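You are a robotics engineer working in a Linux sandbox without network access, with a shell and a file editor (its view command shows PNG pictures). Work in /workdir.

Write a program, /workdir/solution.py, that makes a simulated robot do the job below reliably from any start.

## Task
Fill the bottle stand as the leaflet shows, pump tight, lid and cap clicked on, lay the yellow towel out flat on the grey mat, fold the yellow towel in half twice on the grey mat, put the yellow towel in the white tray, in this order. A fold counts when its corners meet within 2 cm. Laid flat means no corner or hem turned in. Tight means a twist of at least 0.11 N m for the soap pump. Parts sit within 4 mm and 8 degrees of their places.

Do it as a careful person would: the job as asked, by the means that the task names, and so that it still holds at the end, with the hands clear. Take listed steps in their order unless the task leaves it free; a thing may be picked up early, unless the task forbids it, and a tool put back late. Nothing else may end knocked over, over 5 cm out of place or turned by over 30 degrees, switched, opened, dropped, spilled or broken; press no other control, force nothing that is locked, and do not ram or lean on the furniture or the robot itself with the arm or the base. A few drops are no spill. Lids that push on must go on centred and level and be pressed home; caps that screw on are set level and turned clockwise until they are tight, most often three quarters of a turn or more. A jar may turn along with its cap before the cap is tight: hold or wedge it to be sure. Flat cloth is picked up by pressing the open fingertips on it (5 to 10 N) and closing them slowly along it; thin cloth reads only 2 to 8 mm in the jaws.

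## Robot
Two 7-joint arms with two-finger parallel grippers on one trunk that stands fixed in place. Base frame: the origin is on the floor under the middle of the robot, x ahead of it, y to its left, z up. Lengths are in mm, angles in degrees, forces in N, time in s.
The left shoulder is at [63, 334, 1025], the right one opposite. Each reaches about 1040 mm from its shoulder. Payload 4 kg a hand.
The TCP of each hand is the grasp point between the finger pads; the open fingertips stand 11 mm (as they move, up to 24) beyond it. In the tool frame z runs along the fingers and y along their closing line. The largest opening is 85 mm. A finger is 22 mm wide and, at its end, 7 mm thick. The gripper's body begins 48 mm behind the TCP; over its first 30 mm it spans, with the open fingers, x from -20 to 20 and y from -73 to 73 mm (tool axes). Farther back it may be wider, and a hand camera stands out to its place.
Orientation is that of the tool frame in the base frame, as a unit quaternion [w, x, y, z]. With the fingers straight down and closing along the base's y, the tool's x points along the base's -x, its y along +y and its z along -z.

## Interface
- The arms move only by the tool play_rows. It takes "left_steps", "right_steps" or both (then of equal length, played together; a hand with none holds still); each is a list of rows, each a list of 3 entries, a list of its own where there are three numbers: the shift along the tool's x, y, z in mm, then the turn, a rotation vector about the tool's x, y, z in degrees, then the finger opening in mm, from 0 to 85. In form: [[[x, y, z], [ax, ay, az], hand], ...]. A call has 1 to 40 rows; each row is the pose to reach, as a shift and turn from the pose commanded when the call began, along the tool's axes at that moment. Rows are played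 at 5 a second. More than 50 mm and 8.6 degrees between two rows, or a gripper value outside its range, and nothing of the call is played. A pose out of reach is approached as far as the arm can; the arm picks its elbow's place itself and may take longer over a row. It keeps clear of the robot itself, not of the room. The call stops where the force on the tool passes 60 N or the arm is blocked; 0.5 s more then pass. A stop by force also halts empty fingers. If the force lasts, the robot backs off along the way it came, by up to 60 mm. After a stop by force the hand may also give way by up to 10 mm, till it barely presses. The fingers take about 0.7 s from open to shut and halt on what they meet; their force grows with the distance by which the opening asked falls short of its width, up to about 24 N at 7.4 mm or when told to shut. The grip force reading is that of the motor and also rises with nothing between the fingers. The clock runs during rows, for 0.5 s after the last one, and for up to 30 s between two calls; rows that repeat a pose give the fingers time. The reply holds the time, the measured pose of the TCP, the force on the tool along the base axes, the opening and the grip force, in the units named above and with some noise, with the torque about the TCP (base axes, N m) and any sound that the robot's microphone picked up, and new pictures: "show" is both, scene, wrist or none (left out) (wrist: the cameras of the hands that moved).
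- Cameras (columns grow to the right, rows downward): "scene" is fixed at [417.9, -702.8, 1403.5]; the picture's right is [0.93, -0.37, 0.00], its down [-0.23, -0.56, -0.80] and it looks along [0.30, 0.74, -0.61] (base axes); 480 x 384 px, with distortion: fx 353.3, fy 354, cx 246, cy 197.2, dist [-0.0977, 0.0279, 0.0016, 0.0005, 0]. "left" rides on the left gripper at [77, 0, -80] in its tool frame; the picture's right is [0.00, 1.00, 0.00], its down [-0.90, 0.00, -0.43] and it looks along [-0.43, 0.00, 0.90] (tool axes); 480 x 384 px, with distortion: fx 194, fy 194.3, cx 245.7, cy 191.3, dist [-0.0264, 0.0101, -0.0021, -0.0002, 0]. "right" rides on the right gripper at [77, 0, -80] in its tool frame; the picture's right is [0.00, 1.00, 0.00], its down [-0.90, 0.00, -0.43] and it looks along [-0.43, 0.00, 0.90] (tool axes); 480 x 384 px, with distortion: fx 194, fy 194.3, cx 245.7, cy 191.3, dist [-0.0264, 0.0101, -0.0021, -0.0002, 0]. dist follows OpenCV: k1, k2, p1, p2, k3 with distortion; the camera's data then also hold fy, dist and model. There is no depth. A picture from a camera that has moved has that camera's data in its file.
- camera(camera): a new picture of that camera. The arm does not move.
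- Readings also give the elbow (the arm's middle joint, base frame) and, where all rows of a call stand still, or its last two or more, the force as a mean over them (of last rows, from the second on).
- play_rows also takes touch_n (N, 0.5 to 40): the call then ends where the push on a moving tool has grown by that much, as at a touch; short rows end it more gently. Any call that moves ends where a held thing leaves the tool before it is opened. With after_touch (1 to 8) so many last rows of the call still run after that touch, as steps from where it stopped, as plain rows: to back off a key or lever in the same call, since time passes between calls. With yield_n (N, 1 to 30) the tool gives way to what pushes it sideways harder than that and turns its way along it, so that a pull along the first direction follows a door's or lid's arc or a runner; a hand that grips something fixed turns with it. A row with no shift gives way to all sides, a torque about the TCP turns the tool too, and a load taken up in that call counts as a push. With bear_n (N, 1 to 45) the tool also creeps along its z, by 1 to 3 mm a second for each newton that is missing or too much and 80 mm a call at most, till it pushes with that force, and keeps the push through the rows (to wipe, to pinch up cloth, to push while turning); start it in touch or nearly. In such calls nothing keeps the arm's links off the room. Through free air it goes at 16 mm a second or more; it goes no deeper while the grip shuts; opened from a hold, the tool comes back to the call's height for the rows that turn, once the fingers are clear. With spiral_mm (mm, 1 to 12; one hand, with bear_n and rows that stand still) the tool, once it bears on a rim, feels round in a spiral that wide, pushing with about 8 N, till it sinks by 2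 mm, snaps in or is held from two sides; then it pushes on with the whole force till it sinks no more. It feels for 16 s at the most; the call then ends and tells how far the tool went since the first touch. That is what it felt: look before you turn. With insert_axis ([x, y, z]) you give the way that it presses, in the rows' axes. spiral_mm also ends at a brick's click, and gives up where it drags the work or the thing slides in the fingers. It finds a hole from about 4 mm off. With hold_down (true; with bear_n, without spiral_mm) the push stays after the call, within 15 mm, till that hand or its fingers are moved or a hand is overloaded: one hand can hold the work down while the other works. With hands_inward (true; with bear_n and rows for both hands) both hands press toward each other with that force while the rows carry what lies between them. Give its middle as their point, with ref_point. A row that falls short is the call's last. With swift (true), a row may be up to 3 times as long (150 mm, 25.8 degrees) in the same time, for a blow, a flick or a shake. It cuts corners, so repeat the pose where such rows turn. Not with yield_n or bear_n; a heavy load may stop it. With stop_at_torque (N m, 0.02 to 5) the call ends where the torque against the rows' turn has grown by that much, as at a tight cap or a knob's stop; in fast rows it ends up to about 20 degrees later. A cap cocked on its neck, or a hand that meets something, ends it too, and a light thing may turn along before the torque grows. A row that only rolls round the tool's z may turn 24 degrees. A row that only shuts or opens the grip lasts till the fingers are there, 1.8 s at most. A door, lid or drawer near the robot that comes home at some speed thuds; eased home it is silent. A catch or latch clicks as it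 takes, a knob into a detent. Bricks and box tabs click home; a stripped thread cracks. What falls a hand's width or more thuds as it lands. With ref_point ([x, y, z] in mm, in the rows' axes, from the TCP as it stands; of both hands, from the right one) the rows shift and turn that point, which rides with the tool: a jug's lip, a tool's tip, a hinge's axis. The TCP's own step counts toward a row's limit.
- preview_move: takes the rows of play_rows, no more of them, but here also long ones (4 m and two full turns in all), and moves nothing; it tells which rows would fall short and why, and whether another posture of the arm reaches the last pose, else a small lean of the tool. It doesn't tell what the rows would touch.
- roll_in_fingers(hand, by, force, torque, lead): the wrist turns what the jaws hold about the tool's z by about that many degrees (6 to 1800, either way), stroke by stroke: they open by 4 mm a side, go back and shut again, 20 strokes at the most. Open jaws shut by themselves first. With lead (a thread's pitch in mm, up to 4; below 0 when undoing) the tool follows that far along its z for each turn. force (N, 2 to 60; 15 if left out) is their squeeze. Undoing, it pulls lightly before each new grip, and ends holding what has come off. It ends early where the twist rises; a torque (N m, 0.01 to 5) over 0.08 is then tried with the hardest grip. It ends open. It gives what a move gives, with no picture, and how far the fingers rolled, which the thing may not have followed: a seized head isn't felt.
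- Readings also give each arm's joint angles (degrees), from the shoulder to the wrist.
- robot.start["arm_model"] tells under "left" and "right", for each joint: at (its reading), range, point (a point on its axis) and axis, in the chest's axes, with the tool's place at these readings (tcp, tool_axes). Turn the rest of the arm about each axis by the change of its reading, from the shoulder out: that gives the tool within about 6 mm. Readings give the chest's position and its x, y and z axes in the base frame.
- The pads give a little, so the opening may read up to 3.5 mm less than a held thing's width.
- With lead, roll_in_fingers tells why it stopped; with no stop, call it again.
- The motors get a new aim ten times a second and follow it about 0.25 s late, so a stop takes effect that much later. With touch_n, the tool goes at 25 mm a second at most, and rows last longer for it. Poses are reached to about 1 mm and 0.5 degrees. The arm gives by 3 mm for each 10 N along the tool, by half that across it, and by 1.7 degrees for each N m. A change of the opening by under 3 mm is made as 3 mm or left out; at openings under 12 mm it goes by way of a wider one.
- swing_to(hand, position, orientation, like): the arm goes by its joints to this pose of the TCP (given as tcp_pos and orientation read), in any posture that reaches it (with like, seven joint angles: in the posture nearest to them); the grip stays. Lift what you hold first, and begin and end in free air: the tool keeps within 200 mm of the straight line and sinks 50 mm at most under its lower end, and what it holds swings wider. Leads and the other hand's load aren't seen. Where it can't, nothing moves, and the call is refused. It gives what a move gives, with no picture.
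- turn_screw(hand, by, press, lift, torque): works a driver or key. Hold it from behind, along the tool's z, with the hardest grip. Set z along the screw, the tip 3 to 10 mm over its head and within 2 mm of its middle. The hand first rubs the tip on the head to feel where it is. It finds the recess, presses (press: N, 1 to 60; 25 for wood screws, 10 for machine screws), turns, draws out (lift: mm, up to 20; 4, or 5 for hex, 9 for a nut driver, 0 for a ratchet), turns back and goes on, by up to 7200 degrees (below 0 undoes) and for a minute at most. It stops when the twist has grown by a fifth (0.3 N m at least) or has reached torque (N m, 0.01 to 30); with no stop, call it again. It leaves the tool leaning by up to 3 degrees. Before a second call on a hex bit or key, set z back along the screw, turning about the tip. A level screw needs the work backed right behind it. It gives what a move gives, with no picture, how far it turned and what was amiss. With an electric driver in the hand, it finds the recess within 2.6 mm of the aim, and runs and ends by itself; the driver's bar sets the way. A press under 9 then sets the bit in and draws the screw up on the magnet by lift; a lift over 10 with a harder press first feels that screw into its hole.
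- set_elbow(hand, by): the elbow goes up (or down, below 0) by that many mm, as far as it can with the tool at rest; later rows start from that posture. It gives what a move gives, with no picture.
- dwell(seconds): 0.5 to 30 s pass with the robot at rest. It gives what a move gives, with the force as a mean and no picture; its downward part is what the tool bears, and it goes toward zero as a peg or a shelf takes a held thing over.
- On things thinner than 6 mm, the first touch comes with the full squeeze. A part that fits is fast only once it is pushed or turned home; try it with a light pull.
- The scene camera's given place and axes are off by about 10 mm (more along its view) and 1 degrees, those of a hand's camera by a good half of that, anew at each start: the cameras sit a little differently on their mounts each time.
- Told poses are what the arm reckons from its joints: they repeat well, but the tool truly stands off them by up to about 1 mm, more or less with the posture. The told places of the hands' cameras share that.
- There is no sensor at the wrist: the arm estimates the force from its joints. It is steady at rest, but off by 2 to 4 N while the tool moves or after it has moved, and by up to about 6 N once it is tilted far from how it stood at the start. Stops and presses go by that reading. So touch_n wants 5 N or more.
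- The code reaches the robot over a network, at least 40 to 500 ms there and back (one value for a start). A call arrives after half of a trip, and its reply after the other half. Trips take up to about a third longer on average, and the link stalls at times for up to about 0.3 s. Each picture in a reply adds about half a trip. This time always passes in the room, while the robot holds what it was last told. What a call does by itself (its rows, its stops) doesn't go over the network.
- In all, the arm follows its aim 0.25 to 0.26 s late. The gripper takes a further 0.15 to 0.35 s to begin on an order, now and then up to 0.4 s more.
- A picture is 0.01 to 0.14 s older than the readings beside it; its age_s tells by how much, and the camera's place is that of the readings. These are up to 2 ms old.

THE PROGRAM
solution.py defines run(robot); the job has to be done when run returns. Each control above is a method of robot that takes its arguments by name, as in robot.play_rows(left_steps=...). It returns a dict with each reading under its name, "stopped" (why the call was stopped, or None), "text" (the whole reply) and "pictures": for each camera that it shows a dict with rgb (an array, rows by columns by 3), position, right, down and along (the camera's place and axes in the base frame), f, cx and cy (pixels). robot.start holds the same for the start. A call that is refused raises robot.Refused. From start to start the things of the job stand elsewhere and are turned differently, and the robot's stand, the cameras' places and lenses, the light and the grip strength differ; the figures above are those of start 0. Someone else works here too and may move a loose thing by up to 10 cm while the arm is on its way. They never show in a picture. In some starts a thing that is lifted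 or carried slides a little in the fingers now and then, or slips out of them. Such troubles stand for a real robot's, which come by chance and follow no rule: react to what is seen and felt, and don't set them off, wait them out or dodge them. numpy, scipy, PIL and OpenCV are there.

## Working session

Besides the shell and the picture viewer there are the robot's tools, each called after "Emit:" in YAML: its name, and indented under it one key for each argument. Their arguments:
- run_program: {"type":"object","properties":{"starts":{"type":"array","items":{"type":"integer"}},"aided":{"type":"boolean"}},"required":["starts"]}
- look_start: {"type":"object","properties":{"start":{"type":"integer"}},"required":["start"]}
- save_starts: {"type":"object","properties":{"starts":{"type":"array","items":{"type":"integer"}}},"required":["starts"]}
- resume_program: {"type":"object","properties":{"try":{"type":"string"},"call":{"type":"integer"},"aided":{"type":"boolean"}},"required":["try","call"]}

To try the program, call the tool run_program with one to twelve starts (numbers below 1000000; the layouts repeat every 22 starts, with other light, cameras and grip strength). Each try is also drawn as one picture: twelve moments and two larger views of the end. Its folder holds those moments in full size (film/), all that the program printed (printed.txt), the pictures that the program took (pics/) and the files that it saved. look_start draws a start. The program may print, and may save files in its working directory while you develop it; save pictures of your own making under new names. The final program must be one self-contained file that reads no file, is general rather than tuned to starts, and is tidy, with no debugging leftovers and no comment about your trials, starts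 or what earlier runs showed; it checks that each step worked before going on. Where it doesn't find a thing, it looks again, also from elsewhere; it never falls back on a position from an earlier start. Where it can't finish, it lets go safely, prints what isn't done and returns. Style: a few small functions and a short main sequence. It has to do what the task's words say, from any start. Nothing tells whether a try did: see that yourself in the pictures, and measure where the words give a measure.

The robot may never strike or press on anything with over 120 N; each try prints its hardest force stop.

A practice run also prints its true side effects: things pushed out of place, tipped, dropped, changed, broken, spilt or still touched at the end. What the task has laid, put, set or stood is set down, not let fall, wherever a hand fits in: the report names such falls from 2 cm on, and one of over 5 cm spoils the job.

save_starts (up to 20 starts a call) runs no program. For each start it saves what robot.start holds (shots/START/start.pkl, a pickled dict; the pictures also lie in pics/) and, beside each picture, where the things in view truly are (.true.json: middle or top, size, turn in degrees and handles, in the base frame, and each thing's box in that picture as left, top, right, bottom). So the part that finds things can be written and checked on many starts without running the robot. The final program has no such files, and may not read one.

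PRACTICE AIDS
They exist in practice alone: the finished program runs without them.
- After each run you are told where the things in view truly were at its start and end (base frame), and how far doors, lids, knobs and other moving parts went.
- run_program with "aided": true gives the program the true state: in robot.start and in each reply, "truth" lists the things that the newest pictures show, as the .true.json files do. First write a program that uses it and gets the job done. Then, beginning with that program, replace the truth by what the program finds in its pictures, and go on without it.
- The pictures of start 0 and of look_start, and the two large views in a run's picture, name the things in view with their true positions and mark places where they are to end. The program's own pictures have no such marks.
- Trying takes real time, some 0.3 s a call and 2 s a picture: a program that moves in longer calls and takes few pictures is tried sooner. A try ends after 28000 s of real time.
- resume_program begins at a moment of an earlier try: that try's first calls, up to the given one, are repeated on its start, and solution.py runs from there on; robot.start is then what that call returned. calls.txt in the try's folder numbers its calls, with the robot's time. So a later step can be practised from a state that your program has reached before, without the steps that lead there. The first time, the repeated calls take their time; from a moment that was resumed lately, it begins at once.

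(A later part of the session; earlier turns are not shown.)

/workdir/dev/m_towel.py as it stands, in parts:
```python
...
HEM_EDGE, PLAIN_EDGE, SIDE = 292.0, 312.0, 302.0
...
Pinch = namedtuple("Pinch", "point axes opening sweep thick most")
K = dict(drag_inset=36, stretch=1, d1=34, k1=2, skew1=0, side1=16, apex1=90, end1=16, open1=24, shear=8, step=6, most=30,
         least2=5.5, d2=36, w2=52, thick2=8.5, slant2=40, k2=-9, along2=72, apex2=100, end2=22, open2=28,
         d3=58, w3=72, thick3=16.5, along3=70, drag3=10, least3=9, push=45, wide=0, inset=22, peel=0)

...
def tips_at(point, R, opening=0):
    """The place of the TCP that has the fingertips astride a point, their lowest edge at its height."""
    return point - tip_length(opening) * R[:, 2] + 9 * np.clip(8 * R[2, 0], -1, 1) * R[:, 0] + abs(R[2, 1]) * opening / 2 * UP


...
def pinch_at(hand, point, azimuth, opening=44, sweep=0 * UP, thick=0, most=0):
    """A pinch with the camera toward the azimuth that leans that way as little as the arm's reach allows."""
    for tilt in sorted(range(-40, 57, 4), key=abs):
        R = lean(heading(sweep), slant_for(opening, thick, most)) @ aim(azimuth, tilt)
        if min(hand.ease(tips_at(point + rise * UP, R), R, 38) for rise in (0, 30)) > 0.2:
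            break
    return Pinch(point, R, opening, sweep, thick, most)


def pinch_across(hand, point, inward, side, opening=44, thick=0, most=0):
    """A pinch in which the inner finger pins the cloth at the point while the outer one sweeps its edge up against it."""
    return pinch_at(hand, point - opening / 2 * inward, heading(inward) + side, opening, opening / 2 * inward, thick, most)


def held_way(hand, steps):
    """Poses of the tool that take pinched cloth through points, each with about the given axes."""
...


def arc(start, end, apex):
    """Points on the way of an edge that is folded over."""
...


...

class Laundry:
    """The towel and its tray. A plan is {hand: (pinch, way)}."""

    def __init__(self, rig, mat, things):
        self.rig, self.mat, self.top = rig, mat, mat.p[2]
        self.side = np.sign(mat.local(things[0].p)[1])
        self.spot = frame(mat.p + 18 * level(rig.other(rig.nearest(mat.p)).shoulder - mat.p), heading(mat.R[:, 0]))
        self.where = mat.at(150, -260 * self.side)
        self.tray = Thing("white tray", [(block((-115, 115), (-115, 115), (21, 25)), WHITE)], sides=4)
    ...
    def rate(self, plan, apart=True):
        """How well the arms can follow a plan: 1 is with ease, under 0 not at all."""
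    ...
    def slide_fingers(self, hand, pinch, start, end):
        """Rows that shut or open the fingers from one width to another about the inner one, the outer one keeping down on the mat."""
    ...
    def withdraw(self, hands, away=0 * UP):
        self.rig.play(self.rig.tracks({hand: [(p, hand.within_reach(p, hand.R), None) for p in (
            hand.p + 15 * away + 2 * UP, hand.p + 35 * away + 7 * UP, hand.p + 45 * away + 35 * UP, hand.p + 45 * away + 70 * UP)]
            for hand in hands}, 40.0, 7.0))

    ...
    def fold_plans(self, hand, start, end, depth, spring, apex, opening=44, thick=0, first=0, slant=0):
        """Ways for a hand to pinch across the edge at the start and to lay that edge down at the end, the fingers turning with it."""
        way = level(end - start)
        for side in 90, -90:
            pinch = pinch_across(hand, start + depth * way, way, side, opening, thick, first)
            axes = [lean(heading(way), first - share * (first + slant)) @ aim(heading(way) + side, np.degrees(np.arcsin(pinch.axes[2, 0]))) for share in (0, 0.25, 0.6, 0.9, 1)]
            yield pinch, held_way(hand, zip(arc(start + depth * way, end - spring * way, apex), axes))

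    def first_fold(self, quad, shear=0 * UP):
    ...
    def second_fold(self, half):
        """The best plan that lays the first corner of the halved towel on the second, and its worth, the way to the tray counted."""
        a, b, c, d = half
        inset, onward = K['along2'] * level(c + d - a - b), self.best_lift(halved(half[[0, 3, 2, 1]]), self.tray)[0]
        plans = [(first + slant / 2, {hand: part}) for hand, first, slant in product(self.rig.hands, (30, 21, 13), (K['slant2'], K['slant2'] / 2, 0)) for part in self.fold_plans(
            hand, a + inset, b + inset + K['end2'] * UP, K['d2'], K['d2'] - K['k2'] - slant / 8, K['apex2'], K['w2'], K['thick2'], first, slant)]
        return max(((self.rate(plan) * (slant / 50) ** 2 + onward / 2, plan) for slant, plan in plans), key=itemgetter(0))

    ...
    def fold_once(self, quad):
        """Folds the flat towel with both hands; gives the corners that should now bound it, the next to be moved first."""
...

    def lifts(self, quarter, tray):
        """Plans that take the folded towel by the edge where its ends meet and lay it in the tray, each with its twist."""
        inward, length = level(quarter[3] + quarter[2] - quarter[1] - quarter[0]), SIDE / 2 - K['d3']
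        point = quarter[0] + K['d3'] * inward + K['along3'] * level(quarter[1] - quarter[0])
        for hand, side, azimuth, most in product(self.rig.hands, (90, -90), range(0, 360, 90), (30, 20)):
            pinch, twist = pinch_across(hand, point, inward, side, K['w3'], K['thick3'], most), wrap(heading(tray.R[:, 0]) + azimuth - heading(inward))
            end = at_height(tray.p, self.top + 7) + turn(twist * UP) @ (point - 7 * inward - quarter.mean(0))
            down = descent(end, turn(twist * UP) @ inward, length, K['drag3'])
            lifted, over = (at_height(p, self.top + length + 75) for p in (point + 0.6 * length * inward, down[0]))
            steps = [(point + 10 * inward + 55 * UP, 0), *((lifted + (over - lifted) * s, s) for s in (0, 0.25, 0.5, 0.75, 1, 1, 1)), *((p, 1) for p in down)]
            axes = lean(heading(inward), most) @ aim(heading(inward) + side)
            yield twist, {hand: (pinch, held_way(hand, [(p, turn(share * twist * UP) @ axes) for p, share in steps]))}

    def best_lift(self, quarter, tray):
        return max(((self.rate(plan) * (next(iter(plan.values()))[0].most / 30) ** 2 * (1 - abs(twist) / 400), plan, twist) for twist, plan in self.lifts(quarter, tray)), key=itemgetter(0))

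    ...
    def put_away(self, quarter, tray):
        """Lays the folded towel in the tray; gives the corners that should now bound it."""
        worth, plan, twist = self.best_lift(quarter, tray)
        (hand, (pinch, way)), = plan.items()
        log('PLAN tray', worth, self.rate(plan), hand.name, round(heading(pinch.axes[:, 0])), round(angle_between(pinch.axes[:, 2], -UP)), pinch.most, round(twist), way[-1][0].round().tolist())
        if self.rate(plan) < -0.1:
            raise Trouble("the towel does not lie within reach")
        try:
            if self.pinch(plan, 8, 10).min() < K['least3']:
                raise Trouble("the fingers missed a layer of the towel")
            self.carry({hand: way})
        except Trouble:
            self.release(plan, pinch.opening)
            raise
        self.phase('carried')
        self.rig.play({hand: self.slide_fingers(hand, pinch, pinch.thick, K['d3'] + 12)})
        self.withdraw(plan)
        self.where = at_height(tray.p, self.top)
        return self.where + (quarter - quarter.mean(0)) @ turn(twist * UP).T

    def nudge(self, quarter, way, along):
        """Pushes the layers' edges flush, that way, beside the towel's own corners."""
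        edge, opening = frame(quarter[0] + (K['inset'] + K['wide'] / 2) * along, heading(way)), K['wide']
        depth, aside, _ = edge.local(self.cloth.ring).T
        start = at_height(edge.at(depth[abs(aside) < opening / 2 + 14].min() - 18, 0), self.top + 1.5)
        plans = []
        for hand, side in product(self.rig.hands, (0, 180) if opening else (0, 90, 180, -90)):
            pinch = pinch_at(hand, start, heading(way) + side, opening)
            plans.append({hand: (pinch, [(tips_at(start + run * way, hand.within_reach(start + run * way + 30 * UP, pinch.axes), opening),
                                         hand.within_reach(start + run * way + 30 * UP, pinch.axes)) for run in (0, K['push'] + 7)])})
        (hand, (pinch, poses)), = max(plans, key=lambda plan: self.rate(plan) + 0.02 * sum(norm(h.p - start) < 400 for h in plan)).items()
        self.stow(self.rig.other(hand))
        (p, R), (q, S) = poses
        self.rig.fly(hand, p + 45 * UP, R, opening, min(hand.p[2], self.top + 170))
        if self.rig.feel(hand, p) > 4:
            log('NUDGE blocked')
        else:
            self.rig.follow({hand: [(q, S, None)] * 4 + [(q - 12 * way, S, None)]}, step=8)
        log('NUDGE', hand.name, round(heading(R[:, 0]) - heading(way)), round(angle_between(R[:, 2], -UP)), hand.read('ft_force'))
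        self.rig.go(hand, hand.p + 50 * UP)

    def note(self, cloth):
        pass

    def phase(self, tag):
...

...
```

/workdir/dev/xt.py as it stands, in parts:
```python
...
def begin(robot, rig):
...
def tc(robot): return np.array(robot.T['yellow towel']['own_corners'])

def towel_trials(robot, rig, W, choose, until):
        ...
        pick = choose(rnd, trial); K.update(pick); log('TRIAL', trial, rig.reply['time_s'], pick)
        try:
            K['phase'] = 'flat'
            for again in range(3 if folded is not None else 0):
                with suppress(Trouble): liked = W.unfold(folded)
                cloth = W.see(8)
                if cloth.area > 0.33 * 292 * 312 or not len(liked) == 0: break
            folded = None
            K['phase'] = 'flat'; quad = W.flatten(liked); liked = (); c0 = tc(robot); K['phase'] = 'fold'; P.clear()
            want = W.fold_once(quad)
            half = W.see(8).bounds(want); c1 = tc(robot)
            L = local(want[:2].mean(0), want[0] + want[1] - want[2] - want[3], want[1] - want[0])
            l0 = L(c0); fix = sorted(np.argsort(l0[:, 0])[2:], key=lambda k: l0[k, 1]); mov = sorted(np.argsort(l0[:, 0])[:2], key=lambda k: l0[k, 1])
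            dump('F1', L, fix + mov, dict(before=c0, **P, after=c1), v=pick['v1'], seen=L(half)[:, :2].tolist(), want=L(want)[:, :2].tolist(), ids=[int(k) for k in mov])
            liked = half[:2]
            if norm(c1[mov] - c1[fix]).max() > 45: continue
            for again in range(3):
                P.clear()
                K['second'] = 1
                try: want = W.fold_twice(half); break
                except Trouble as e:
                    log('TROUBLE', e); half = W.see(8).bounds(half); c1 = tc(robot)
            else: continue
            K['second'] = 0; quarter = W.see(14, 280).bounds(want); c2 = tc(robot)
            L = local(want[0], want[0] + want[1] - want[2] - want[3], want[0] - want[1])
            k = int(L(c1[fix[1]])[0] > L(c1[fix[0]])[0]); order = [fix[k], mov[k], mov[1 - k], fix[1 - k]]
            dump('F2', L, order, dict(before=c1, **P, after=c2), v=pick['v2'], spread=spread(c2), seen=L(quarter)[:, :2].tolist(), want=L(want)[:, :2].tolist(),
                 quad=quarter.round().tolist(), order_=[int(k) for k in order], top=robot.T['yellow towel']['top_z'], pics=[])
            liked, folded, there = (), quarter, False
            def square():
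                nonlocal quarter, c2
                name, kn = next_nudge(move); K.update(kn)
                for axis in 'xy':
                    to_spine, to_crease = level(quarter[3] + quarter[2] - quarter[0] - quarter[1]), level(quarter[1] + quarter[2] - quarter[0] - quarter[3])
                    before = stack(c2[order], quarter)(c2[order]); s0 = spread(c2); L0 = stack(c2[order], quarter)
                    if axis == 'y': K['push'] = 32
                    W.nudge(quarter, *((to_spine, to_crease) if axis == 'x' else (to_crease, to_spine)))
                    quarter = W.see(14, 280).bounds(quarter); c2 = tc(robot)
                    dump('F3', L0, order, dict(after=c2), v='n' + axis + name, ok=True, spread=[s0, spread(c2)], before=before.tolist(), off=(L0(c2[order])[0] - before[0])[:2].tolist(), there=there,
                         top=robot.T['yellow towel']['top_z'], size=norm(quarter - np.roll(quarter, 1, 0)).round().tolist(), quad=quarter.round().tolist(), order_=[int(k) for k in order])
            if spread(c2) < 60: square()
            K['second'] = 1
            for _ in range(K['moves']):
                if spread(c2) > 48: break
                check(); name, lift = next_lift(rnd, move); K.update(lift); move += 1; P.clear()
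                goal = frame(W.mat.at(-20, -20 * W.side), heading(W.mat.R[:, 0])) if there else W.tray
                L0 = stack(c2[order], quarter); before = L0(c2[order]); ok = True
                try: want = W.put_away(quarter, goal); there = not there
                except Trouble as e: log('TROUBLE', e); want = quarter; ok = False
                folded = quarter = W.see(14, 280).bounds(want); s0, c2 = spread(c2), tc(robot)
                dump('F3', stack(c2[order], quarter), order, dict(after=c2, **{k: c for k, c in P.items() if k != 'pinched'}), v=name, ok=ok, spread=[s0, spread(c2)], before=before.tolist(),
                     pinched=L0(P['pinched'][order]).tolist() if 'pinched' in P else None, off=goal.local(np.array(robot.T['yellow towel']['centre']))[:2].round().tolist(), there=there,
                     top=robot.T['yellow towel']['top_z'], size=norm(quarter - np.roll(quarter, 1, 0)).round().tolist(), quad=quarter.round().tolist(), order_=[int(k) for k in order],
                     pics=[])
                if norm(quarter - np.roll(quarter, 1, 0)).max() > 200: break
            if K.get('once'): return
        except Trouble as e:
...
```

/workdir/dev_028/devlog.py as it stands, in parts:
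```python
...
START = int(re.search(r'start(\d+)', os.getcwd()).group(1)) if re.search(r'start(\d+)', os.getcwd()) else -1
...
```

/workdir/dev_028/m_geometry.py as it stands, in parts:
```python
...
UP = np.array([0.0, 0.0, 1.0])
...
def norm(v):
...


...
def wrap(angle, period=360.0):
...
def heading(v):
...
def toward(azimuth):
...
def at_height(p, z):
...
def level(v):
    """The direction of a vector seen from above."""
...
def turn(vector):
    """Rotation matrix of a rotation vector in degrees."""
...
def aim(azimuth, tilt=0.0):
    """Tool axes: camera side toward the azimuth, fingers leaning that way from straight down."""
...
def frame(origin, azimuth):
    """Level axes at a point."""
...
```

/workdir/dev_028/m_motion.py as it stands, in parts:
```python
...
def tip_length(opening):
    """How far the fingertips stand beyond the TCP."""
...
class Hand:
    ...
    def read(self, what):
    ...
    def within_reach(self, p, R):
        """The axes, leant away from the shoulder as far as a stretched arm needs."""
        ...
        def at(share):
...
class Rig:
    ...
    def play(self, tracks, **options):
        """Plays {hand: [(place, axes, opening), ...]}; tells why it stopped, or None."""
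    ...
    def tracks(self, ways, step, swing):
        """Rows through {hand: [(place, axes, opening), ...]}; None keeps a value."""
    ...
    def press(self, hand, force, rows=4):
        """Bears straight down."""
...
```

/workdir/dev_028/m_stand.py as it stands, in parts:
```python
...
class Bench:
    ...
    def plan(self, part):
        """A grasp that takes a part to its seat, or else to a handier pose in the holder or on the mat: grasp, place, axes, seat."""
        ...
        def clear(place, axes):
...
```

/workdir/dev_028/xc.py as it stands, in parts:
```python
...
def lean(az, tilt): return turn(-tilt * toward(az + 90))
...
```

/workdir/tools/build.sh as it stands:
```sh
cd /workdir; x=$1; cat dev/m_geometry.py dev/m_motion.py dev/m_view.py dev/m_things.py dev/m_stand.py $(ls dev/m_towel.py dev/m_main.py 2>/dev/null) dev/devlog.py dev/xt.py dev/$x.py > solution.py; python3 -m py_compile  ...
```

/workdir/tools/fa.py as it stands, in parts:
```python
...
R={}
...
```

```bash
cd /workdir; cat dev/m_motion.py; cat dev/m_geometry.py
```

```text
# ---------------------------------------------------------------- arms

UPPER_ARM, FOREARM, WRIST = 420.8, 314.4, 309.5


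def tip_length(opening):
    """How far the fingertips stand beyond the TCP."""
    return np.sqrt(57.15 ** 2 - (opening / 2 - 5.5) ** 2) - 32.6


@lru_cache(None)
def finger_shape(opening):
    """Points on the outside of one finger and of its knuckle, in tool axes."""
    y, tip, shut = opening / 2, tip_length(opening), 1 - opening / 85
    finger = chain([(11, y, tip - 40), (11, y, tip), (11, y + 7, tip), (11, y + 13, tip - 40)], 5)
    knuckle = chain([(19, 0, -48), (19, 12, -48), (19, y + 2, tip - 44), (11, y + 13, tip - 37), (14, y + 33, tip - 48),
                     (14, 73 - 8 * shut, 24 * shut - 87), (20, 38, -95)], 4)
    return [np.concatenate([part * (x, 1, 1) for x in (-1, 0, 1)]) for part in (finger, knuckle)]


@lru_cache(None)
def hand_shape(opening):
    """Points on the outside of the gripper and its camera, in tool axes."""
    parts = [part * (1, side, 1) for part in finger_shape(opening) for side in (-1, 1)]
    for spans in (((-55, -30), (-18, 18), (-115, -78)), ((60, 97), (-20, 20), (-115, -80)), ((35, 80), (-45, 45), (-160, -130))):
        parts.append(block(*(np.linspace(*span, 4) for span in spans)))
    return np.concatenate([*parts, drum((38, -78), (42, -120), (46, -170), (46, -220), step=30)])


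@lru_cache(None)
def finger_solids(opening):
    return [Solid(part * (1, side, 1)) for part in finger_shape(opening) for side in (-1, 1)]


def hand_points(p, R, opening):
    return p + hand_shape(round(opening)) @ R.T


def insist(stop):
    """Makes trouble of a move that stopped."""
    if stop:
        raise (OutOfReach if stop == "out of reach" else Trouble)(f"a move stopped: {stop}")


class Hand:
    """One arm: where its tool is, what it reads and what it can reach."""

    def __init__(self, rig, name):
        self.rig, self.name = rig, name
        start = rig.reply
        model = start["arm_model"][name]
        self.shoulder = start["chest position"] + np.array(model["point"][1]) @ start["chest axes"]
        self.base_sign = np.sign(model["axis"][0][2])
        self.roll_sign = np.sign(np.dot(model["axis"][6], model["tool_axes"][2]))
        self.opening = min(85.0, self.read("width"))
        self.p, self.R = self.pose()
        picture = start["pictures"][name]
        self.camera = (picture["position"] - self.p) @ self.R
        self.camera_axes = self.R.T @ np.array([picture[axis] for axis in ("right", "down", "along")]).T
        self.mount, self.gain = np.zeros(6), np.ones(3)
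        outward = 15 * np.sign(self.shoulder[1])
        self.rest = self.shoulder + 400 * toward(outward) + 10 * UP, aim(outward, 10)

    def read(self, what):
        return np.array(self.rig.reply[f"{self.name}_{what}"], float)[()]

    def pose(self):
        return self.read("tcp_pos"), Rotation.from_quat(np.roll(self.read("orientation"), -1)).as_matrix()

    def bearing(self, point):
        return heading(point - self.shoulder)

    def posture(self, p, R):
        """Stretch, wrist bend, roll of the last joint, roll of forearm plus tool, and the elbow at its highest."""
        wrist = p - WRIST * R[:, 2]
        stretch = norm(wrist - self.shoulder)
        line = (wrist - self.shoulder) / stretch
        along = min(UPPER_ARM, (stretch ** 2 + UPPER_ARM ** 2 - FOREARM ** 2) / (2 * stretch))
        side = unit([-line[1], line[0], 0])
        elbow = self.shoulder + along * line + np.sqrt(UPPER_ARM ** 2 - along ** 2) * unit(UP - line[2] * line)
        fore = unit(wrist - elbow)
        hinge = cross(fore, R[:, 2])
        hinge = hinge * np.sign(hinge @ side) + 0.15 * side
        carried = swing_between(fore, R[:, 2]) @ side
        last, whole = (np.degrees(np.arctan2(-v @ R[:, 0], -v @ R[:, 1])) for v in (hinge, carried))
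        return stretch, angle_between(fore, R[:, 2]), last, whole, elbow

    def ease(self, p, R, least_bend=0.0):
        """Room to the nearest limit of the arm: 1 is comfortable, under 0 out of reach."""
        stretch, bend, last, whole, _ = self.posture(p, R)
        return min((731 - stretch) / 40, (stretch - 300) / 40, (114 - bend) / 15, 1 + (bend - least_bend) / 20,
                   (170 - max(abs(last), abs(whole))) / 30, 1.0)

    def twisted(self):
        joints = self.read("joint angles")
        return joints[5] < 5 or abs(joints[4]) > 110

    def within_reach(self, p, R):
        """The axes, leant away from the shoulder as far as a stretched arm needs."""
        for tilt in range(0, 60, 2):
            leant = lean(self.bearing(p), tilt) @ R
            if norm(p - WRIST * leant[:, 2] - self.shoulder) < 724:
                break
        return leant

    def spine(self, p, R):
        """Points along the middle of the arm."""
        return chain([self.shoulder, self.posture(p, R)[4], p - WRIST * R[:, 2], p - 150 * R[:, 2]], 8)

    def line(self, start, end):
        """The straight way between two poses, rolling the way round that the last joint allows, and its turn."""
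        (p0, R0), (p1, R1) = start[:2], end[:2]
        tip = turn_of(swing_between(R0[:, 2], R1[:, 2]))
        roll = turn_of((turn(tip) @ R0).T @ R1)[2]

        def at(share):
            return p0 + (p1 - p0) * share, turn(tip * share) @ R0 @ turn(roll * share * UP)

        if abs(roll) + norm(tip) > 20:
            rolls = [self.posture(*at(share))[3] for share in np.linspace(0, 1, 9)]
            roll -= 360 * np.round(np.unwrap(rolls, period=360)[-1] / 360)
        return at, np.hypot(roll, norm(tip))


class Rig:
    """The robot, with its newest readings and moves in the base frame."""

    def __init__(self, robot):
        self.robot, self.reply, self.snaps = robot, robot.start, 0
        self.hands = self.left, self.right = Hand(self, "left"), Hand(self, "right")

    def other(self, hand):
        return self.right if hand is self.left else self.left

    def nearest(self, point):
        return min(self.hands, key=lambda hand: norm(hand.shoulder - point))

    def play(self, tracks, **options):
        """Plays {hand: [(place, axes, opening), ...]}; tells why it stopped, or None."""
        for first in range(0, max(1, len(next(iter(tracks.values()))) - 1), 39):
            rows = {h.name + "_steps": [[((p - h.p) @ h.R).tolist(), turn_of(h.R.T @ R).tolist(), float(g)]
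                                        for p, R, g in track[first:first + 40]] for h, track in tracks.items()}
            try:
                self.reply = self.robot.play_rows(**rows, **options)
            except self.robot.Refused as refusal:
                raise Trouble(f"a move was refused: {refusal}") from refusal
            self.snaps += "snap" in self.reply["text"]
            stop = self.reply["stopped"] or ("out of reach" if "short by" in self.reply["text"] else None)
            for hand, track in tracks.items():
                hand.p, hand.R, hand.opening = *hand.pose(), track[first:first + 40][-1][2]
            if stop:
                return stop
        return None

    def tracks(self, ways, step, swing):
        """Rows through {hand: [(place, axes, opening), ...]}; None keeps a value."""
        tracks = {hand: [(hand.p, hand.R, hand.opening)] for hand in ways}
        for goals in zip(*ways.values()):
            legs, count = {}, 1
            for hand, goal in zip(ways, goals):
                last = tracks[hand][-1]
                goal = [old if new is None else new for new, old in zip(goal, last)]
                at, turned = hand.line(last, goal)
                legs[hand] = at, goal[2]
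                count = max(count, int(np.ceil(max(norm(goal[0] - last[0]) / step, turned / swing))))
            for hand, (at, opening) in legs.items():
                tracks[hand] += [(*at(k / count), opening) for k in range(1, count + 1)]
        return {hand: track[1:] for hand, track in tracks.items()}

    def follow(self, ways, step=40.0, swing=7.0, **options):
        """Moves through way points; any stop is trouble."""
        insist(self.play(self.tracks(ways, step, swing), **options))

    def go(self, hand, p=None, R=None, opening=None, **options):
        self.follow({hand: [(p, R, opening)]}, **options)

    def travel(self, goals, height):
        """Takes {hand: (place, axes, opening)} there through free air at a safe height, and lets the arms settle."""
        ways = {}
        for hand, (p, R, opening) in goals.items():
            rise, over = at_height(hand.p, max(hand.p[2], height)), at_height(p, max(p[2], height))
            ways[hand] = [(rise, hand.R, None), (over, R, opening), (p, R, None), (p, R, None)]
        tracks = {hand: [(p, hand.within_reach(p, R), g) for p, R, g in track[:-2]] + track[-2:]
                  for hand, track in self.tracks(ways, 75.0, 15.0).items()}
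        insist(self.play(tracks, swift=True))

    def fly(self, hand, p, R, opening, height):
        """Takes an empty hand to a pose through free air; by its joints where the straight way would twist the arm."""
        at = hand.line((at_height(hand.p, max(hand.p[2], height)), hand.R), (at_height(p, max(p[2], height)), R))[0]
        if not hand.twisted() and all(hand.ease(q, hand.within_reach(q, axes), 30) > 0 for q, axes in map(at, np.linspace(0.1, 0.9, 9))):
            with suppress(OutOfReach):
                return self.travel({hand: (p, R, opening)}, height)
        rise, over = (at_height(q, max(q[2], height + 60)) for q in (hand.p, p))
        with suppress(OutOfReach):
            self.go(hand, rise, hand.within_reach(rise, hand.R), opening)
        self.swing(hand, over, hand.within_reach(over, R))
        self.travel({hand: (p, R, opening)}, p[2])

    def feel(self, hand, p, force=6.0):
        """Goes toward a place till the tool touches something; tells how far short it stopped."""
        stop = self.play(self.tracks({hand: [(p, None, None)]}, 5.0, 7.0), touch_n=force)
        if stop and "as much as was asked" not in stop:
            insist(stop)
        return norm(hand.p - p)

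    def press(self, hand, force, rows=4):
        """Bears straight down."""
        self.play({hand: [(hand.p, hand.R, hand.opening)] * rows}, bear_n=force, insert_axis=(-UP @ hand.R).tolist())

    def swing(self, hand, p, R):
        """Goes to a pose by the joints, ending with the elbow up; by way of its rest where there is no other."""
        _, bend, last, _, elbow = hand.posture(p, R)
        upper, wrist = elbow - hand.shoulder, p - WRIST * R[:, 2]
        like = [hand.base_sign * heading(upper), angle_between(upper, UP), 0, angle_between(upper, wrist - elbow),
                0, bend, hand.roll_sign * last]
        goal = dict(position=np.asarray(p, float).tolist(), orientation=np.roll(Rotation.from_matrix(R).as_quat(), 1).tolist())
        for attempt in range(4):
            with suppress(self.robot.Refused):
                self.reply = self.robot.swing_to(hand=hand.name, **goal, **({"like": np.array(like).tolist()} if attempt < 3 else {}))
                hand.p, hand.R = hand.pose()
                return
            with suppress(OutOfReach):
                self.go(hand, hand.rest[0] + 50 * attempt * UP, hand.rest[1])
        raise OutOfReach("the arm finds no way")
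from collections import namedtuple
from contextlib import suppress
from functools import lru_cache, partial
from itertools import product, repeat
from operator import itemgetter

import cv2
import numpy as np
from scipy import ndimage
from scipy.optimize import least_squares
from scipy.spatial import ConvexHull
from scipy.spatial.distance import cdist
from scipy.spatial.transform import Rotation

UP = np.array([0.0, 0.0, 1.0])


class Trouble(Exception):
    """A step did not work."""


class OutOfReach(Trouble):
    """An arm fell short of a pose."""


# ---------------------------------------------------------------- geometry

def norm(v):
    return np.linalg.norm(v, axis=-1)


def unit(v):
    v = np.asarray(v, float)
    return v / np.maximum(norm(v), 1e-9)[..., None]


def cross(a, b):
    return np.array([a[1] * b[2] - a[2] * b[1], a[2] * b[0] - a[0] * b[2], a[0] * b[1] - a[1] * b[0]])


def wrap(angle, period=360.0):
    return (angle + period / 2) % period - period / 2


def angle_between(a, b):
    return np.degrees(np.arctan2(norm(cross(a, b)), a @ b))


def heading(v):
    return np.degrees(np.arctan2(v[1], v[0]))


def toward(azimuth):
    return np.array([np.cos(np.radians(azimuth)), np.sin(np.radians(azimuth)), 0.0])


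def at_height(p, z):
    return np.array([p[0], p[1], z], float)


def level(v):
    """The direction of a vector seen from above."""
    return unit(at_height(v, 0))


def turn(vector):
    """Rotation matrix of a rotation vector in degrees."""
    return cv2.Rodrigues(np.radians(np.asarray(vector, float)))[0]


def turn_of(R):
    return np.degrees(Rotation.from_matrix(R).as_rotvec())


def swing_between(a, b):
    """The smallest rotation that takes one direction to another."""
    return turn(unit(cross(a, b)) * angle_between(a, b))


def lean(azimuth, tilt):
    """The rotation that swings fingers from straight down toward the azimuth."""
    return turn(-tilt * toward(azimuth + 90))


def aim(azimuth, tilt=0.0):
    """Tool axes: camera side toward the azimuth, fingers leaning that way from straight down."""
    return lean(azimuth, tilt) @ turn(azimuth * UP) @ np.diag([1.0, -1.0, -1.0])


def blend(first, second, share):
    return first @ turn(turn_of(first.T @ second) * share)


def chain(corners, count):
    """Points spread along each leg of a broken line."""
    corners = np.asarray(corners, float)
    return np.concatenate([np.linspace(a, b, count) for a, b in zip(corners[:-1], corners[1:])])


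def block(xs, ys, zs):
    """The corners of a box."""
    return np.array(list(product(xs, ys, zs)), float)


def drum(*rings, step=15):
    """Points on rings about the z axis, each given as radius and height."""
    return np.array([radius * toward(a) + z * UP for radius, z in rings for a in range(0, 360, step)])


class Solid:
    """A convex body and the test for its colour."""

    def __init__(self, points, colour=None):
        self.points, self.colour = points, colour
        faces = np.unique(ConvexHull(points).equations.round(3), axis=0)
        self.normals, self.offsets = faces[:, :3], faces[:, 3]

    def gap(self, points):
        return (points @ self.normals.T + self.offsets).max(-1)

    def meets(self, eye, points, margin):
        """Which of the lines from the eye to the points pass through it."""
        rate = (points - eye) @ self.normals.T
        share = (margin - self.normals @ eye - self.offsets) / np.where(abs(rate) > 1e-9, rate, 1e-9)
        return np.where(rate < 0, share, 0).max(-1) < np.where(rate >= 0, share, 1).min(-1, initial=1)


class Body:
    """Solids with a place and axes. Things stand along their z and face their x."""

    def __init__(self, solids, p=None, R=np.eye(3)):
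        self.solids, self.p, self.R = solids, p, R

    def at(self, x, y, z=0.0):
        return self.place(np.stack(np.broadcast_arrays(x, y, z), -1))

    def place(self, points):
        return self.p + points @ self.R.T

    def local(self, points):
        return (points - self.p) @ self.R

    def moved(self, p, R):
        return Body(self.solids, p, R)

    def points(self):
        return self.place(np.concatenate([solid.points for solid in self.solids]))

    def gap(self, points):
        return min(solid.gap(self.local(points)).min() for solid in self.solids)

    def hides(self, eye, points, margin=2.0):
        return np.any([solid.meets(self.local(eye), self.local(points), margin) for solid in self.solids], 0)

    def grid(self, reach, pitch):
        """Points of a square map: rows run along x, columns along y."""
        ticks = np.arange(-reach, reach + pitch / 2, pitch)
        return self.at(ticks[:, None], ticks[None, :])


def frame(origin, azimuth):
    """Level axes at a point."""
    return Body([], np.array(origin, float), turn(azimuth * UP))
```

```bash
cd /workdir; cp -r dev dev_029
python3 - <<'E'
import re
s=open('dev/m_towel.py').read()
s=s.replace('''    return point - tip_length(opening) * R[:, 2] + 9 * np.clip(8 * R[2, 0], -1, 1) * R[:, 0] + abs(R[2, 1]) * opening / 2 * UP
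''','''    return point - tip_length(opening) * R[:, 2] + (9 * abs(R[2, 0]) + abs(R[2, 1]) * opening / 2) * UP
''')
s=s.replace('''    return Pinch(point, R, opening, sweep, thick, most)
''','''    return Pinch(point + 9 * np.clip(8 * R[2, 0], -1, 1) * at_height(R[:, 0], 0), R, opening, sweep, thick, most)
''')
s=s.replace('''            yield pinch, held_way(hand, zip(arc(start + depth * way, end - spring * way, apex), axes))
''','''            held = pinch.point + pinch.sweep
            yield pinch, held_way(hand, zip(arc(held, held + end - start - (depth + spring) * way, apex), axes))
''')
a=s.index('    def lifts('); b=s.index('    def best_lift(')
s=s[:a]+'''    def lifts(self, quarter, tray):
        """Plans that take the folded towel by its spine and trail it over the rim into the tray, each with its twist."""
        inward = level(quarter[0] + quarter[1] - quarter[2] - quarter[3])
        point = at_height(quarter[2:].mean(0) + K['d3'] * inward, self.top + 7)
        back = max((tray.R @ toward(azimuth) for azimuth in range(0, 360, 90)), key=lambda way: way @ (self.mat.p - tray.p))
        end = at_height(tray.p - (SIDE / 4 - K['d3'] + K['beyond3']) * back, self.top + K['end3'])
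        course = trailed(point, -inward, end, -back)
        for hand, side, most in product(self.rig.hands, (90, -90), (K['most3'], 20)):
            pinch = pinch_across(hand, point, inward, side, K['w3'], K['thick3'], most)
            steps = [(p + min(K['rise3'], 12 + 0.4 * norm(p - point), 0.6 * norm(p - end)) * UP,
                      turn(twist * UP) @ lean(heading(inward), most) @ aim(heading(inward) + side)) for p, twist in course]
            yield course[-1][1], {hand: (pinch, held_way(hand, steps))}

'''+s[b:]
s=s.replace('''class Laundry:''','''def trailed(start, way, end, last_way):
    """Points on a curve that sets out one way and arrives another, each with the turn of a cloth that trails behind."""
    span, tail, course = norm(end - start), start - 60 * way, []
    for share in np.linspace(0, 1, 15)[1:]:
        p = sum(weight * share ** k * (1 - share) ** (3 - k) * q for k, (weight, q) in enumerate(
            zip((1, 3, 3, 1), (start, start + 0.15 * span * way, end - 0.7 * span * last_way, end))))
        tail = p - 60 * level(p - tail)
        course.append((p, wrap(heading(p - tail) - heading(way))))
    return course


class Laundry:''')
s=s.replace('''(next(iter(plan.values()))[0].most / 30) ** 2 * (1 - abs(twist) / 400), plan, twist)''','''(next(iter(plan.values()))[0].most / K['most3']) ** 2 - abs(twist / 120) ** 4, plan, twist)''')
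s=s.replace('''        self.rig.play({hand: self.slide_fingers(hand, pinch, pinch.thick, K['d3'] + 12)})
''','''        if K['press3']:
            self.rig.press(hand, K['press3'])
        self.rig.play({hand: self.slide_fingers(hand, pinch, pinch.thick, pinch.opening)})
        self.phase('opened')
''')
a=s.index('    def nudge('); b=s.index('    def note(')
s=s[:a]+s[b:]
s=s.replace('''        self.rig.play(self.rig.tracks({hand: [(p, hand.within_reach(p, hand.R), None) for p in (
            hand.p + 15 * away + 2 * UP, hand.p + 35 * away + 7 * UP, hand.p + 45 * away + 35 * UP, hand.p + 45 * away + 70 * UP)]
''','''        self.rig.play(self.rig.tracks({hand: [(p, hand.within_reach(p, hand.R), None) for p in (hand.p + run * away + rise * UP for run, rise in K['retreat'])]
''')
s=s.replace('''shear=8, step=6, most=30,
         least2=5.5, d2=36, w2=52, thick2=8.5, slant2=40, k2=-9, along2=72, apex2=100, end2=22, open2=28,
         d3=58, w3=72, thick3=16.5, along3=70, drag3=10, least3=9, push=45, wide=0, inset=22, peel=0)''','''shear=11, step=6, most=30,
         least2=6.8, d2=38, w2=52, thick2=8.5, slant2=15, k2=-9, along2=72, apex2=100, end2=22, open2=28,
         d3=32, w3=46, thick3=16.5, most3=30, least3=9, rise3=36, end3=7, beyond3=8, press3=0, retreat=((15, 2), (35, 7), (45, 35), (45, 70)))''')
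s=s.replace("(K['slant2'], K['slant2'] / 2, 0))","(K['slant2'], 0))").replace("self.rate(plan) * (slant / 50) ** 2 + onward / 2","self.rate(plan) * (slant / 38) ** 2 + onward / 2")
open('dev/m_towel.py','w').write(s)
E
cat tools/plantest.py; python3 tools/fa.py 029 F1,F2
```

```text
import sys,time,types; sys.path.insert(0,'/workdir/tools')
from ortho import *
ns['log']=lambda *a: print('   ',*a) if a[0][:4]=='PLAN' else None; globals().update(ns)
class Stop(Exception): pass
def setup(n):
    s,T=shot(n); rig=Rig(types.SimpleNamespace(start=s))
    mat=frame(T['grey mat']['top'],T['grey mat']['yaw']+90)
    things=make_things(); stand,soap,jar,gargle,cap,lid,pump,holder=things
    stand.p=at_height(mat.at(45,323),740); stand.R=mat.R
    for t,o in ((soap,(0,65,6)),(jar,(0,-2.5,6)),(gargle,(0,-69,6)),(cap,(0,-69,74)),(pump,(0,65,95))): t.p=stand.place(np.array(o,float)); t.R=mat.R
    Laundry.find_tray=lambda s: None; W=Laundry(rig,mat,[stand,soap,jar,gargle,cap,pump]); W.walls.p=W.tray.p=at_height(T['white tray']['top'],740); W.walls.R=W.tray.R=turn(T['white tray']['yaw']*UP)
    return W,T
def stop(plan): raise Stop
if __name__=='__main__':
  for n in (0,18,5):
    W,T=setup(n); print('START',n,W.tray.p,T['white tray']['yaw'])
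    quad=np.array([W.spot.at(a*146,b*156,3) for a,b in ((-1,-1),(1,-1),(1,1),(-1,1))])
    def pinch(plan,*a):
        for h,(p,w) in plan.items():
            h.p,h.R=tips_at(p.point,p.axes,p.opening),p.axes
            if p.thick and n==0:
                for q,R,g in W.slide_fingers(h,p,p.opening,p.thick)[:-2]:
                    c=np.sign(p.sweep@p.axes[:,1])*R[:,1]; ww=g or p.thick; I=q+tip_length(ww)*R[:,2]+ww/2*c
                    print('        w',round(g),'I',I.round(1),'heel',(I-(ww+7)*c).round(1))
            h.p,h.R=w[-1]
        return np.array([19.])
    W.pinch=pinch; W.release=W.withdraw=lambda *a: None; W.rig.play=lambda *a,**k: None
    W.carry=lambda ways: print('      ',[(h.name,w[-1][0].round().tolist(),round(angle_between(w[-1][1][:,2],-UP))) for h,w in ways.items()])
    W.close_corner=lambda h,c,z=3: c; W.stow=lambda *a: None
    t0=time.time(); half=W.fold_once(quad); qu=W.fold_twice(half); print('    %.1f s'%(time.time()-t0), qu[:,:2].round().tolist())
    q2=W.put_away(qu,W.tray); print(q2[:,:2].round().tolist())
    W.put_away(q2,frame(W.mat.at(-20,-20),heading(W.mat.R[:,0])))
A 10:73 w4.4/4.8 len [310,310,291,284] res [[1,2,14],[12,-6,6]] fix [[0,0],[2,0]]
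A 13:74 w5.1/5.1 len [310,307,290,285] res [[10,1,15],[11,-3,12]] fix [[1,0],[3,0]]
A 16:91 w3.8/3.8 len [313,311,290,291] res [[5,9,15],[-2,3,18]] fix [[-1,-4],[3,-2]]
A 18:93 w3.6/4.0 len [303,318,294,295] res [[0,8,15],[0,0,12]] fix [[0,-2],[0,6]]
A 21:59 w2.3/3.9 len [291,289,306,311] res [[1,-4,6],[4,-4,7]] fix [[6,1],[7,2]]
A 25:74 w4.5/4.5 len [314,301,292,288] res [[-1,3,15],[-7,-4,23]] fix [[-1,0],[4,-2]]
A 3:74 w5.2/3.8 len [313,304,290,290] res [[-2,4,14],[-2,-3,19]] fix [[0,1],[4,-1]]
A 32:73 w4.4/4.8 len [311,308,291,288] res [[3,2,18],[11,-10,13]] fix [[0,0],[3,0]]
A 35:74 w4.4/4.4 len [310,308,290,287] res [[1,5,15],[-5,-3,19]] fix [[4,1],[2,-1]]
A 5:90 w4.9/5.9 len [316,313,284,291] res [[14,9,11],[-2,4,11]] fix [[2,0],[0,0]]
A 54:74 w5.0/6.3 len [311,306,290,290] res [[2,5,14],[11,-6,10]] fix [[-2,-1],[1,1]]
A 8:91 w4.8/4.8 len [292,290,308,317] res [[4,10,10],[3,2,13]] fix [[0,-2],[4,1]]
A 13:92 w8.4 S 179 pre [[-3,10,12],[2,10,15]] res [[-2,11,6],[-12,15,13],[-174,45,0]] base [0,0] seen [[-4,3],[-4,-154],[-157,-145],[-233,5]]
A 25:92 w8.7 S 18 pre [[-5,-6,23],[3,-1,15]] res [[-2,-1,7],[0,11,8],[-14,11,21]] base [-3,-1] seen [[-12,17],[-6,-141],[-159,-138],[-160,16]]
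A 5:108 w5.9 S 78 pre [[4,-2,11],[8,14,11]] res [[4,-1,7],[-1,0,25],[-73,15,14]] base [0,1] seen [[-4,9],[2,-145],[-168,-149],[-198,14]]
A 54:92 w8.9 S 41 pre [[-5,12,10],[6,1,14]] res [[-4,12,6],[-4,35,2],[-22,35,12]] base [1,-3] seen [[-10,19],[9,-150],[-148,-144],[-160,11]]
B 18:111 w8.4 S 20 pre [[0,0,12],[7,0,15]] res [[-1,4,7],[0,2,13],[-20,5,22]] base [1,0] seen [[-12,3],[0,-145],[-157,-145],[-162,-2]]
B 3:92 w7.7 S 22 pre [[-3,-2,19],[4,-2,14]] res [[-3,1,7],[0,8,12],[-20,10,22]] base [1,0] seen [[7,17],[-24,-141],[-158,-140],[-161,12]]
B 32:91 w7.6 S 41 pre [[-10,12,13],[3,3,18]] res [[-6,12,8],[-15,28,0],[-31,28,15]] base [3,-3] seen [[-17,14],[-4,-147],[-158,-150],[-159,6]]
B 8:109 w8.0 S 23 pre [[2,2,13],[11,4,10]] res [[3,3,7],[-9,2,13],[-20,0,18]] base [4,-1] seen [[1,0],[-7,-156],[-151,-153],[-151,11]]
C 10:91 w7.9 S 32 pre [[-5,13,6],[2,0,14]] res [[-6,13,5],[-5,25,11],[-21,24,18]] base [-1,-1] seen [[-16,12],[3,-144],[-156,-150],[-163,3]]
C 16:110 w7.7 S 18 pre [[3,-2,18],[10,4,15]] res [[4,1,5],[16,10,9],[2,4,18]] base [-5,0] seen [[-13,10],[-1,-144],[-152,-143],[-163,14]]
C 21:94 w8.2 S 20 pre [[-4,5,7],[-3,-2,7]] res [[-4,5,5],[-1,2,14],[-20,4,19]] base [0,0] seen [[8,1],[-6,-156],[-151,-152],[-150,-1]]
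C 35:92 w8.0 S 16 pre [[-4,-4,19],[5,1,15]] res [[-3,-1,6],[-1,7,9],[-16,6,18]] base [2,-1] seen [[-12,15],[-4,-135],[-153,-141],[-158,11]]
```

```bash
cd /workdir; python3 - <<'E'
s=open('dev/m_towel.py').read()
s=s.replace("key=lambda way: way @ (self.mat.p - tray.p))","key=lambda way: way @ (quarter.mean(0) - tray.p))")
open('dev/m_towel.py','w').write(s)
s=open('dev/xt.py').read()
a=s.index("            def square():"); b=s.index("            K['second'] = 1\n            for _ in range(K['moves'])")
s=s[:a]+s[b:]
s=s.replace("            for _ in range(K['moves']):\n","            for there in (1, 0)[-K['moves']:]:\n")
s=s.replace("goal = frame(W.mat.at(-20, -20 * W.side), heading(W.mat.R[:, 0])) if there else W.tray","out = level(quarter[2] + quarter[3] - quarter[0] - quarter[1]); goal = frame(quarter.mean(0) + 100 * out, heading(out)) if there else W.tray")
s=s.replace("; there = not there\n","\n")
s=s.replace("c0 = tc(robot); K['phase'] = 'fold'; P.clear()\n            want = W.fold_once(quad)\n","c0 = tc(robot); K['phase'] = 'fold'; P.clear()\n            K['second'] = 1; keep = K['retreat']; K['retreat'] = K.get('retreat1', keep); want = W.fold_once(quad); K['retreat'] = keep\n")
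s=s.replace("if spread(c2) > 48: break","if spread(c2) > 60: break")
open('dev/xt.py','w').write(s)
E
cat > dev/x19.py <<'E'

V1 = dict(A=dict(end1=16), B=dict(end1=24), C=dict(end1=16, retreat1=((10, 4), (20, 16), (24, 35), (24, 70))))
LIFTS = dict(P=dict(d3=24, w3=40), Q=dict(d3=33, w3=48), R=dict(d3=44, w3=58))
TOWELS = (3, 10, 13, 18, 21, 5, 8, 16, 25, 32, 35, 54)
def choose(r, trial):
    k = TOWELS.index(START) + trial; b = 'ABC'[k % 3]
    return {**V1[b], 'v1': b, 'v2': 'C', 'moves': 2, 'once': 1}
def next_lift(r, move):
    name = 'PQR'[(TOWELS.index(START) // 3 + TOWELS.index(START)) % 3]
    return name, LIFTS[name]

def job(robot, rig):
    mat, B = begin(robot, rig)
    towel_trials(robot, rig, Laundry(rig, mat, [B.stand]), choose, 340)
E
sh tools/build.sh x19; sed -i '/frame(W.mat.at(-20,-20)/d' tools/plantest.py; sed -i "s/if p.thick and n==0:/if p.thick>10 and n==0:/" tools/plantest.py; python3 tools/plantest.py; sed -n 28,100p dev/xt.py | tail -45
```

```text
1866 solution.py
START 0 [ 632. -280.  740.] -87.0
    PLAN fold 0.3360000000000001 2.1573825092978924 [('left', 92, 0, 0, 8), ('right', 92, 0, 0, 16)]
       [('left', [811.0, 230.0, 787.0], 8), ('right', [808.0, -52.0, 787.0], 16)]
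    PLAN fold 0.2751983260435242 90.0 [('left', -4, 29, 30, 31)]
       [('left', [771.0, 196.0, 794.0], 31)]
    4.5 s [[846.0, 236.0], [700.0, 236.0], [700.0, 80.0], [846.0, 80.0]]
    PLAN tray 0.23858368251384585 0.23858459850014002 left -5 24 30 -4 [620.0, -327.0, 775.0]
        w 40 I [781.6 110.3 767.7] heel [781.6  66.2 751.2]
        w 34 I [781.6 110.3 767.7] heel [781.6  72.5 751.2]
        w 28 I [781.6 110.3 767.7] heel [781.6  79.1 751.2]
        w 22 I [781.6 110.3 767.7] heel [781.6  84.8 753. ]
        w 0 I [781.6 110.3 767.7] heel [781.6  89.9 755.9]
        w 0 I [781.6 110.3 767.7] heel [781.6  89.9 755.9]
       [('left', [620.0, -327.0, 775.0], 40)]
[[710.0, -207.0], [564.0, -197.0], [554.0, -353.0], [700.0, -363.0]]
START 18 [ 182. -719.  740.] -138.0
    PLAN fold 0.03685321212332074 -137.0192071510484 [('left', -47, 12, 0, 29), ('right', -47, 0, 0, 0)]
       [('left', [305.0, -482.0, 788.0], 29), ('right', [488.0, -670.0, 787.0], 0)]
    PLAN fold 0.3668667956450169 135.00000000000003 [('right', -135, 8, 30, 0)]
       [('right', [361.0, -486.0, 793.0], 0)]
    3.5 s [[277.0, -504.0], [388.0, -394.0], [491.0, -497.0], [380.0, -607.0]]
    PLAN tray -0.2428511922694302 0.15194840493823164 right -135 18 30 -95 [134.0, -761.0, 772.0]
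       [('right', [134.0, -761.0, 772.0], 30)]
[[188.0, -612.0], [288.0, -732.0], [176.0, -826.0], [76.0, -706.0]]
START 5 [ 626. -435.  740.] -91.0
    PLAN fold 0.336 2.1573825092978924 [('left', -88, 0, 0, 16), ('right', 92, 0, 0, 10)]
       [('left', [808.0, 52.0, 787.0], 16), ('right', [810.0, -231.0, 787.0], 10)]
    PLAN fold 0.31867908799463146 90.0 [('right', 0, 8, 30, 20)]
       [('right', [766.0, 13.0, 795.0], 20)]
    3.9 s [[846.0, 56.0], [700.0, 56.0], [700.0, -100.0], [846.0, -100.0]]
    PLAN tray 0.15193362421350712 0.1519484049382314 right -1 19 30 -7 [624.0, -499.0, 772.0]
       [('right', [624.0, -499.0, 772.0], 30)]
[[708.0, -367.0], [564.0, -348.0], [544.0, -503.0], [688.0, -522.0]]
    while True:
        trial += 1
        pick = choose(rnd, trial); K.update(pick); log('TRIAL', trial, rig.reply['time_s'], pick)
        try:
            K['phase'] = 'flat'
            for again in range(3 if folded is not None else 0):
                with suppress(Trouble): liked = W.unfold(folded)
                cloth = W.see(8)
                if cloth.area > 0.33 * 292 * 312 or not len(liked) == 0: break
            folded = None
            K['phase'] = 'flat'; quad = W.flatten(liked); liked = (); c0 = tc(robot); K['phase'] = 'fold'; P.clear()
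            K['second'] = 1; keep = K['retreat']; K['retreat'] = K.get('retreat1', keep); want = W.fold_once(quad); K['retreat'] = keep
            half = W.see(8).bounds(want); c1 = tc(robot)
            L = local(want[:2].mean(0), want[0] + want[1] - want[2] - want[3], want[1] - want[0])
            l0 = L(c0); fix = sorted(np.argsort(l0[:, 0])[2:], key=lambda k: l0[k, 1]); mov = sorted(np.argsort(l0[:, 0])[:2], key=lambda k: l0[k, 1])
            dump('F1', L, fix + mov, dict(before=c0, **P, after=c1), v=pick['v1'], seen=L(half)[:, :2].tolist(), want=L(want)[:, :2].tolist(), ids=[int(k) for k in mov])
            liked = half[:2]
            if norm(c1[mov] - c1[fix]).max() > 45: continue
            for again in range(3):
                P.clear()
                K['second'] = 1
                try: want = W.fold_twice(half); break
                except Trouble as e:
                    log('TROUBLE', e); half = W.see(8).bounds(half); c1 = tc(robot)
            else: continue
            K['second'] = 0; quarter = W.see(14, 280).bounds(want); c2 = tc(robot)
            L = local(want[0], want[0] + want[1] - want[2] - want[3], want[0] - want[1])
            k = int(L(c1[fix[1]])[0] > L(c1[fix[0]])[0]); order = [fix[k], mov[k], mov[1 - k], fix[1 - k]]
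            dump('F2', L, order, dict(before=c1, **P, after=c2), v=pick['v2'], spread=spread(c2), seen=L(quarter)[:, :2].tolist(), want=L(want)[:, :2].tolist(),
                 quad=quarter.round().tolist(), order_=[int(k) for k in order], top=robot.T['yellow towel']['top_z'], pics=[])
            liked, folded, there = (), quarter, False
            K['second'] = 1
            for there in (1, 0)[-K['moves']:]:
                if spread(c2) > 60: break
                check(); name, lift = next_lift(rnd, move); K.update(lift); move += 1; P.clear()
                out = level(quarter[2] + quarter[3] - quarter[0] - quarter[1]); goal = frame(quarter.mean(0) + 100 * out, heading(out)) if there else W.tray
                L0 = stack(c2[order], quarter); before = L0(c2[order]); ok = True
                try: want = W.put_away(quarter, goal)
                except Trouble as e: log('TROUBLE', e); want = quarter; ok = False
                folded = quarter = W.see(14, 280).bounds(want); s0, c2 = spread(c2), tc(robot)
                dump('F3', stack(c2[order], quarter), order, dict(after=c2, **{k: c for k, c in P.items() if k != 'pinched'}), v=name, ok=ok, spread=[s0, spread(c2)], before=before.tolist(),
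                     pinched=L0(P['pinched'][order]).tolist() if 'pinched' in P else None, off=goal.local(np.array(robot.T['yellow towel']['centre']))[:2].round().tolist(), there=there,
                     top=robot.T['yellow towel']['top_z'], size=norm(quarter - np.roll(quarter, 1, 0)).round().tolist(), quad=quarter.round().tolist(), order_=[int(k) for k in order],
                     pics=[])
                if norm(quarter - np.roll(quarter, 1, 0)).max() > 200: break
```

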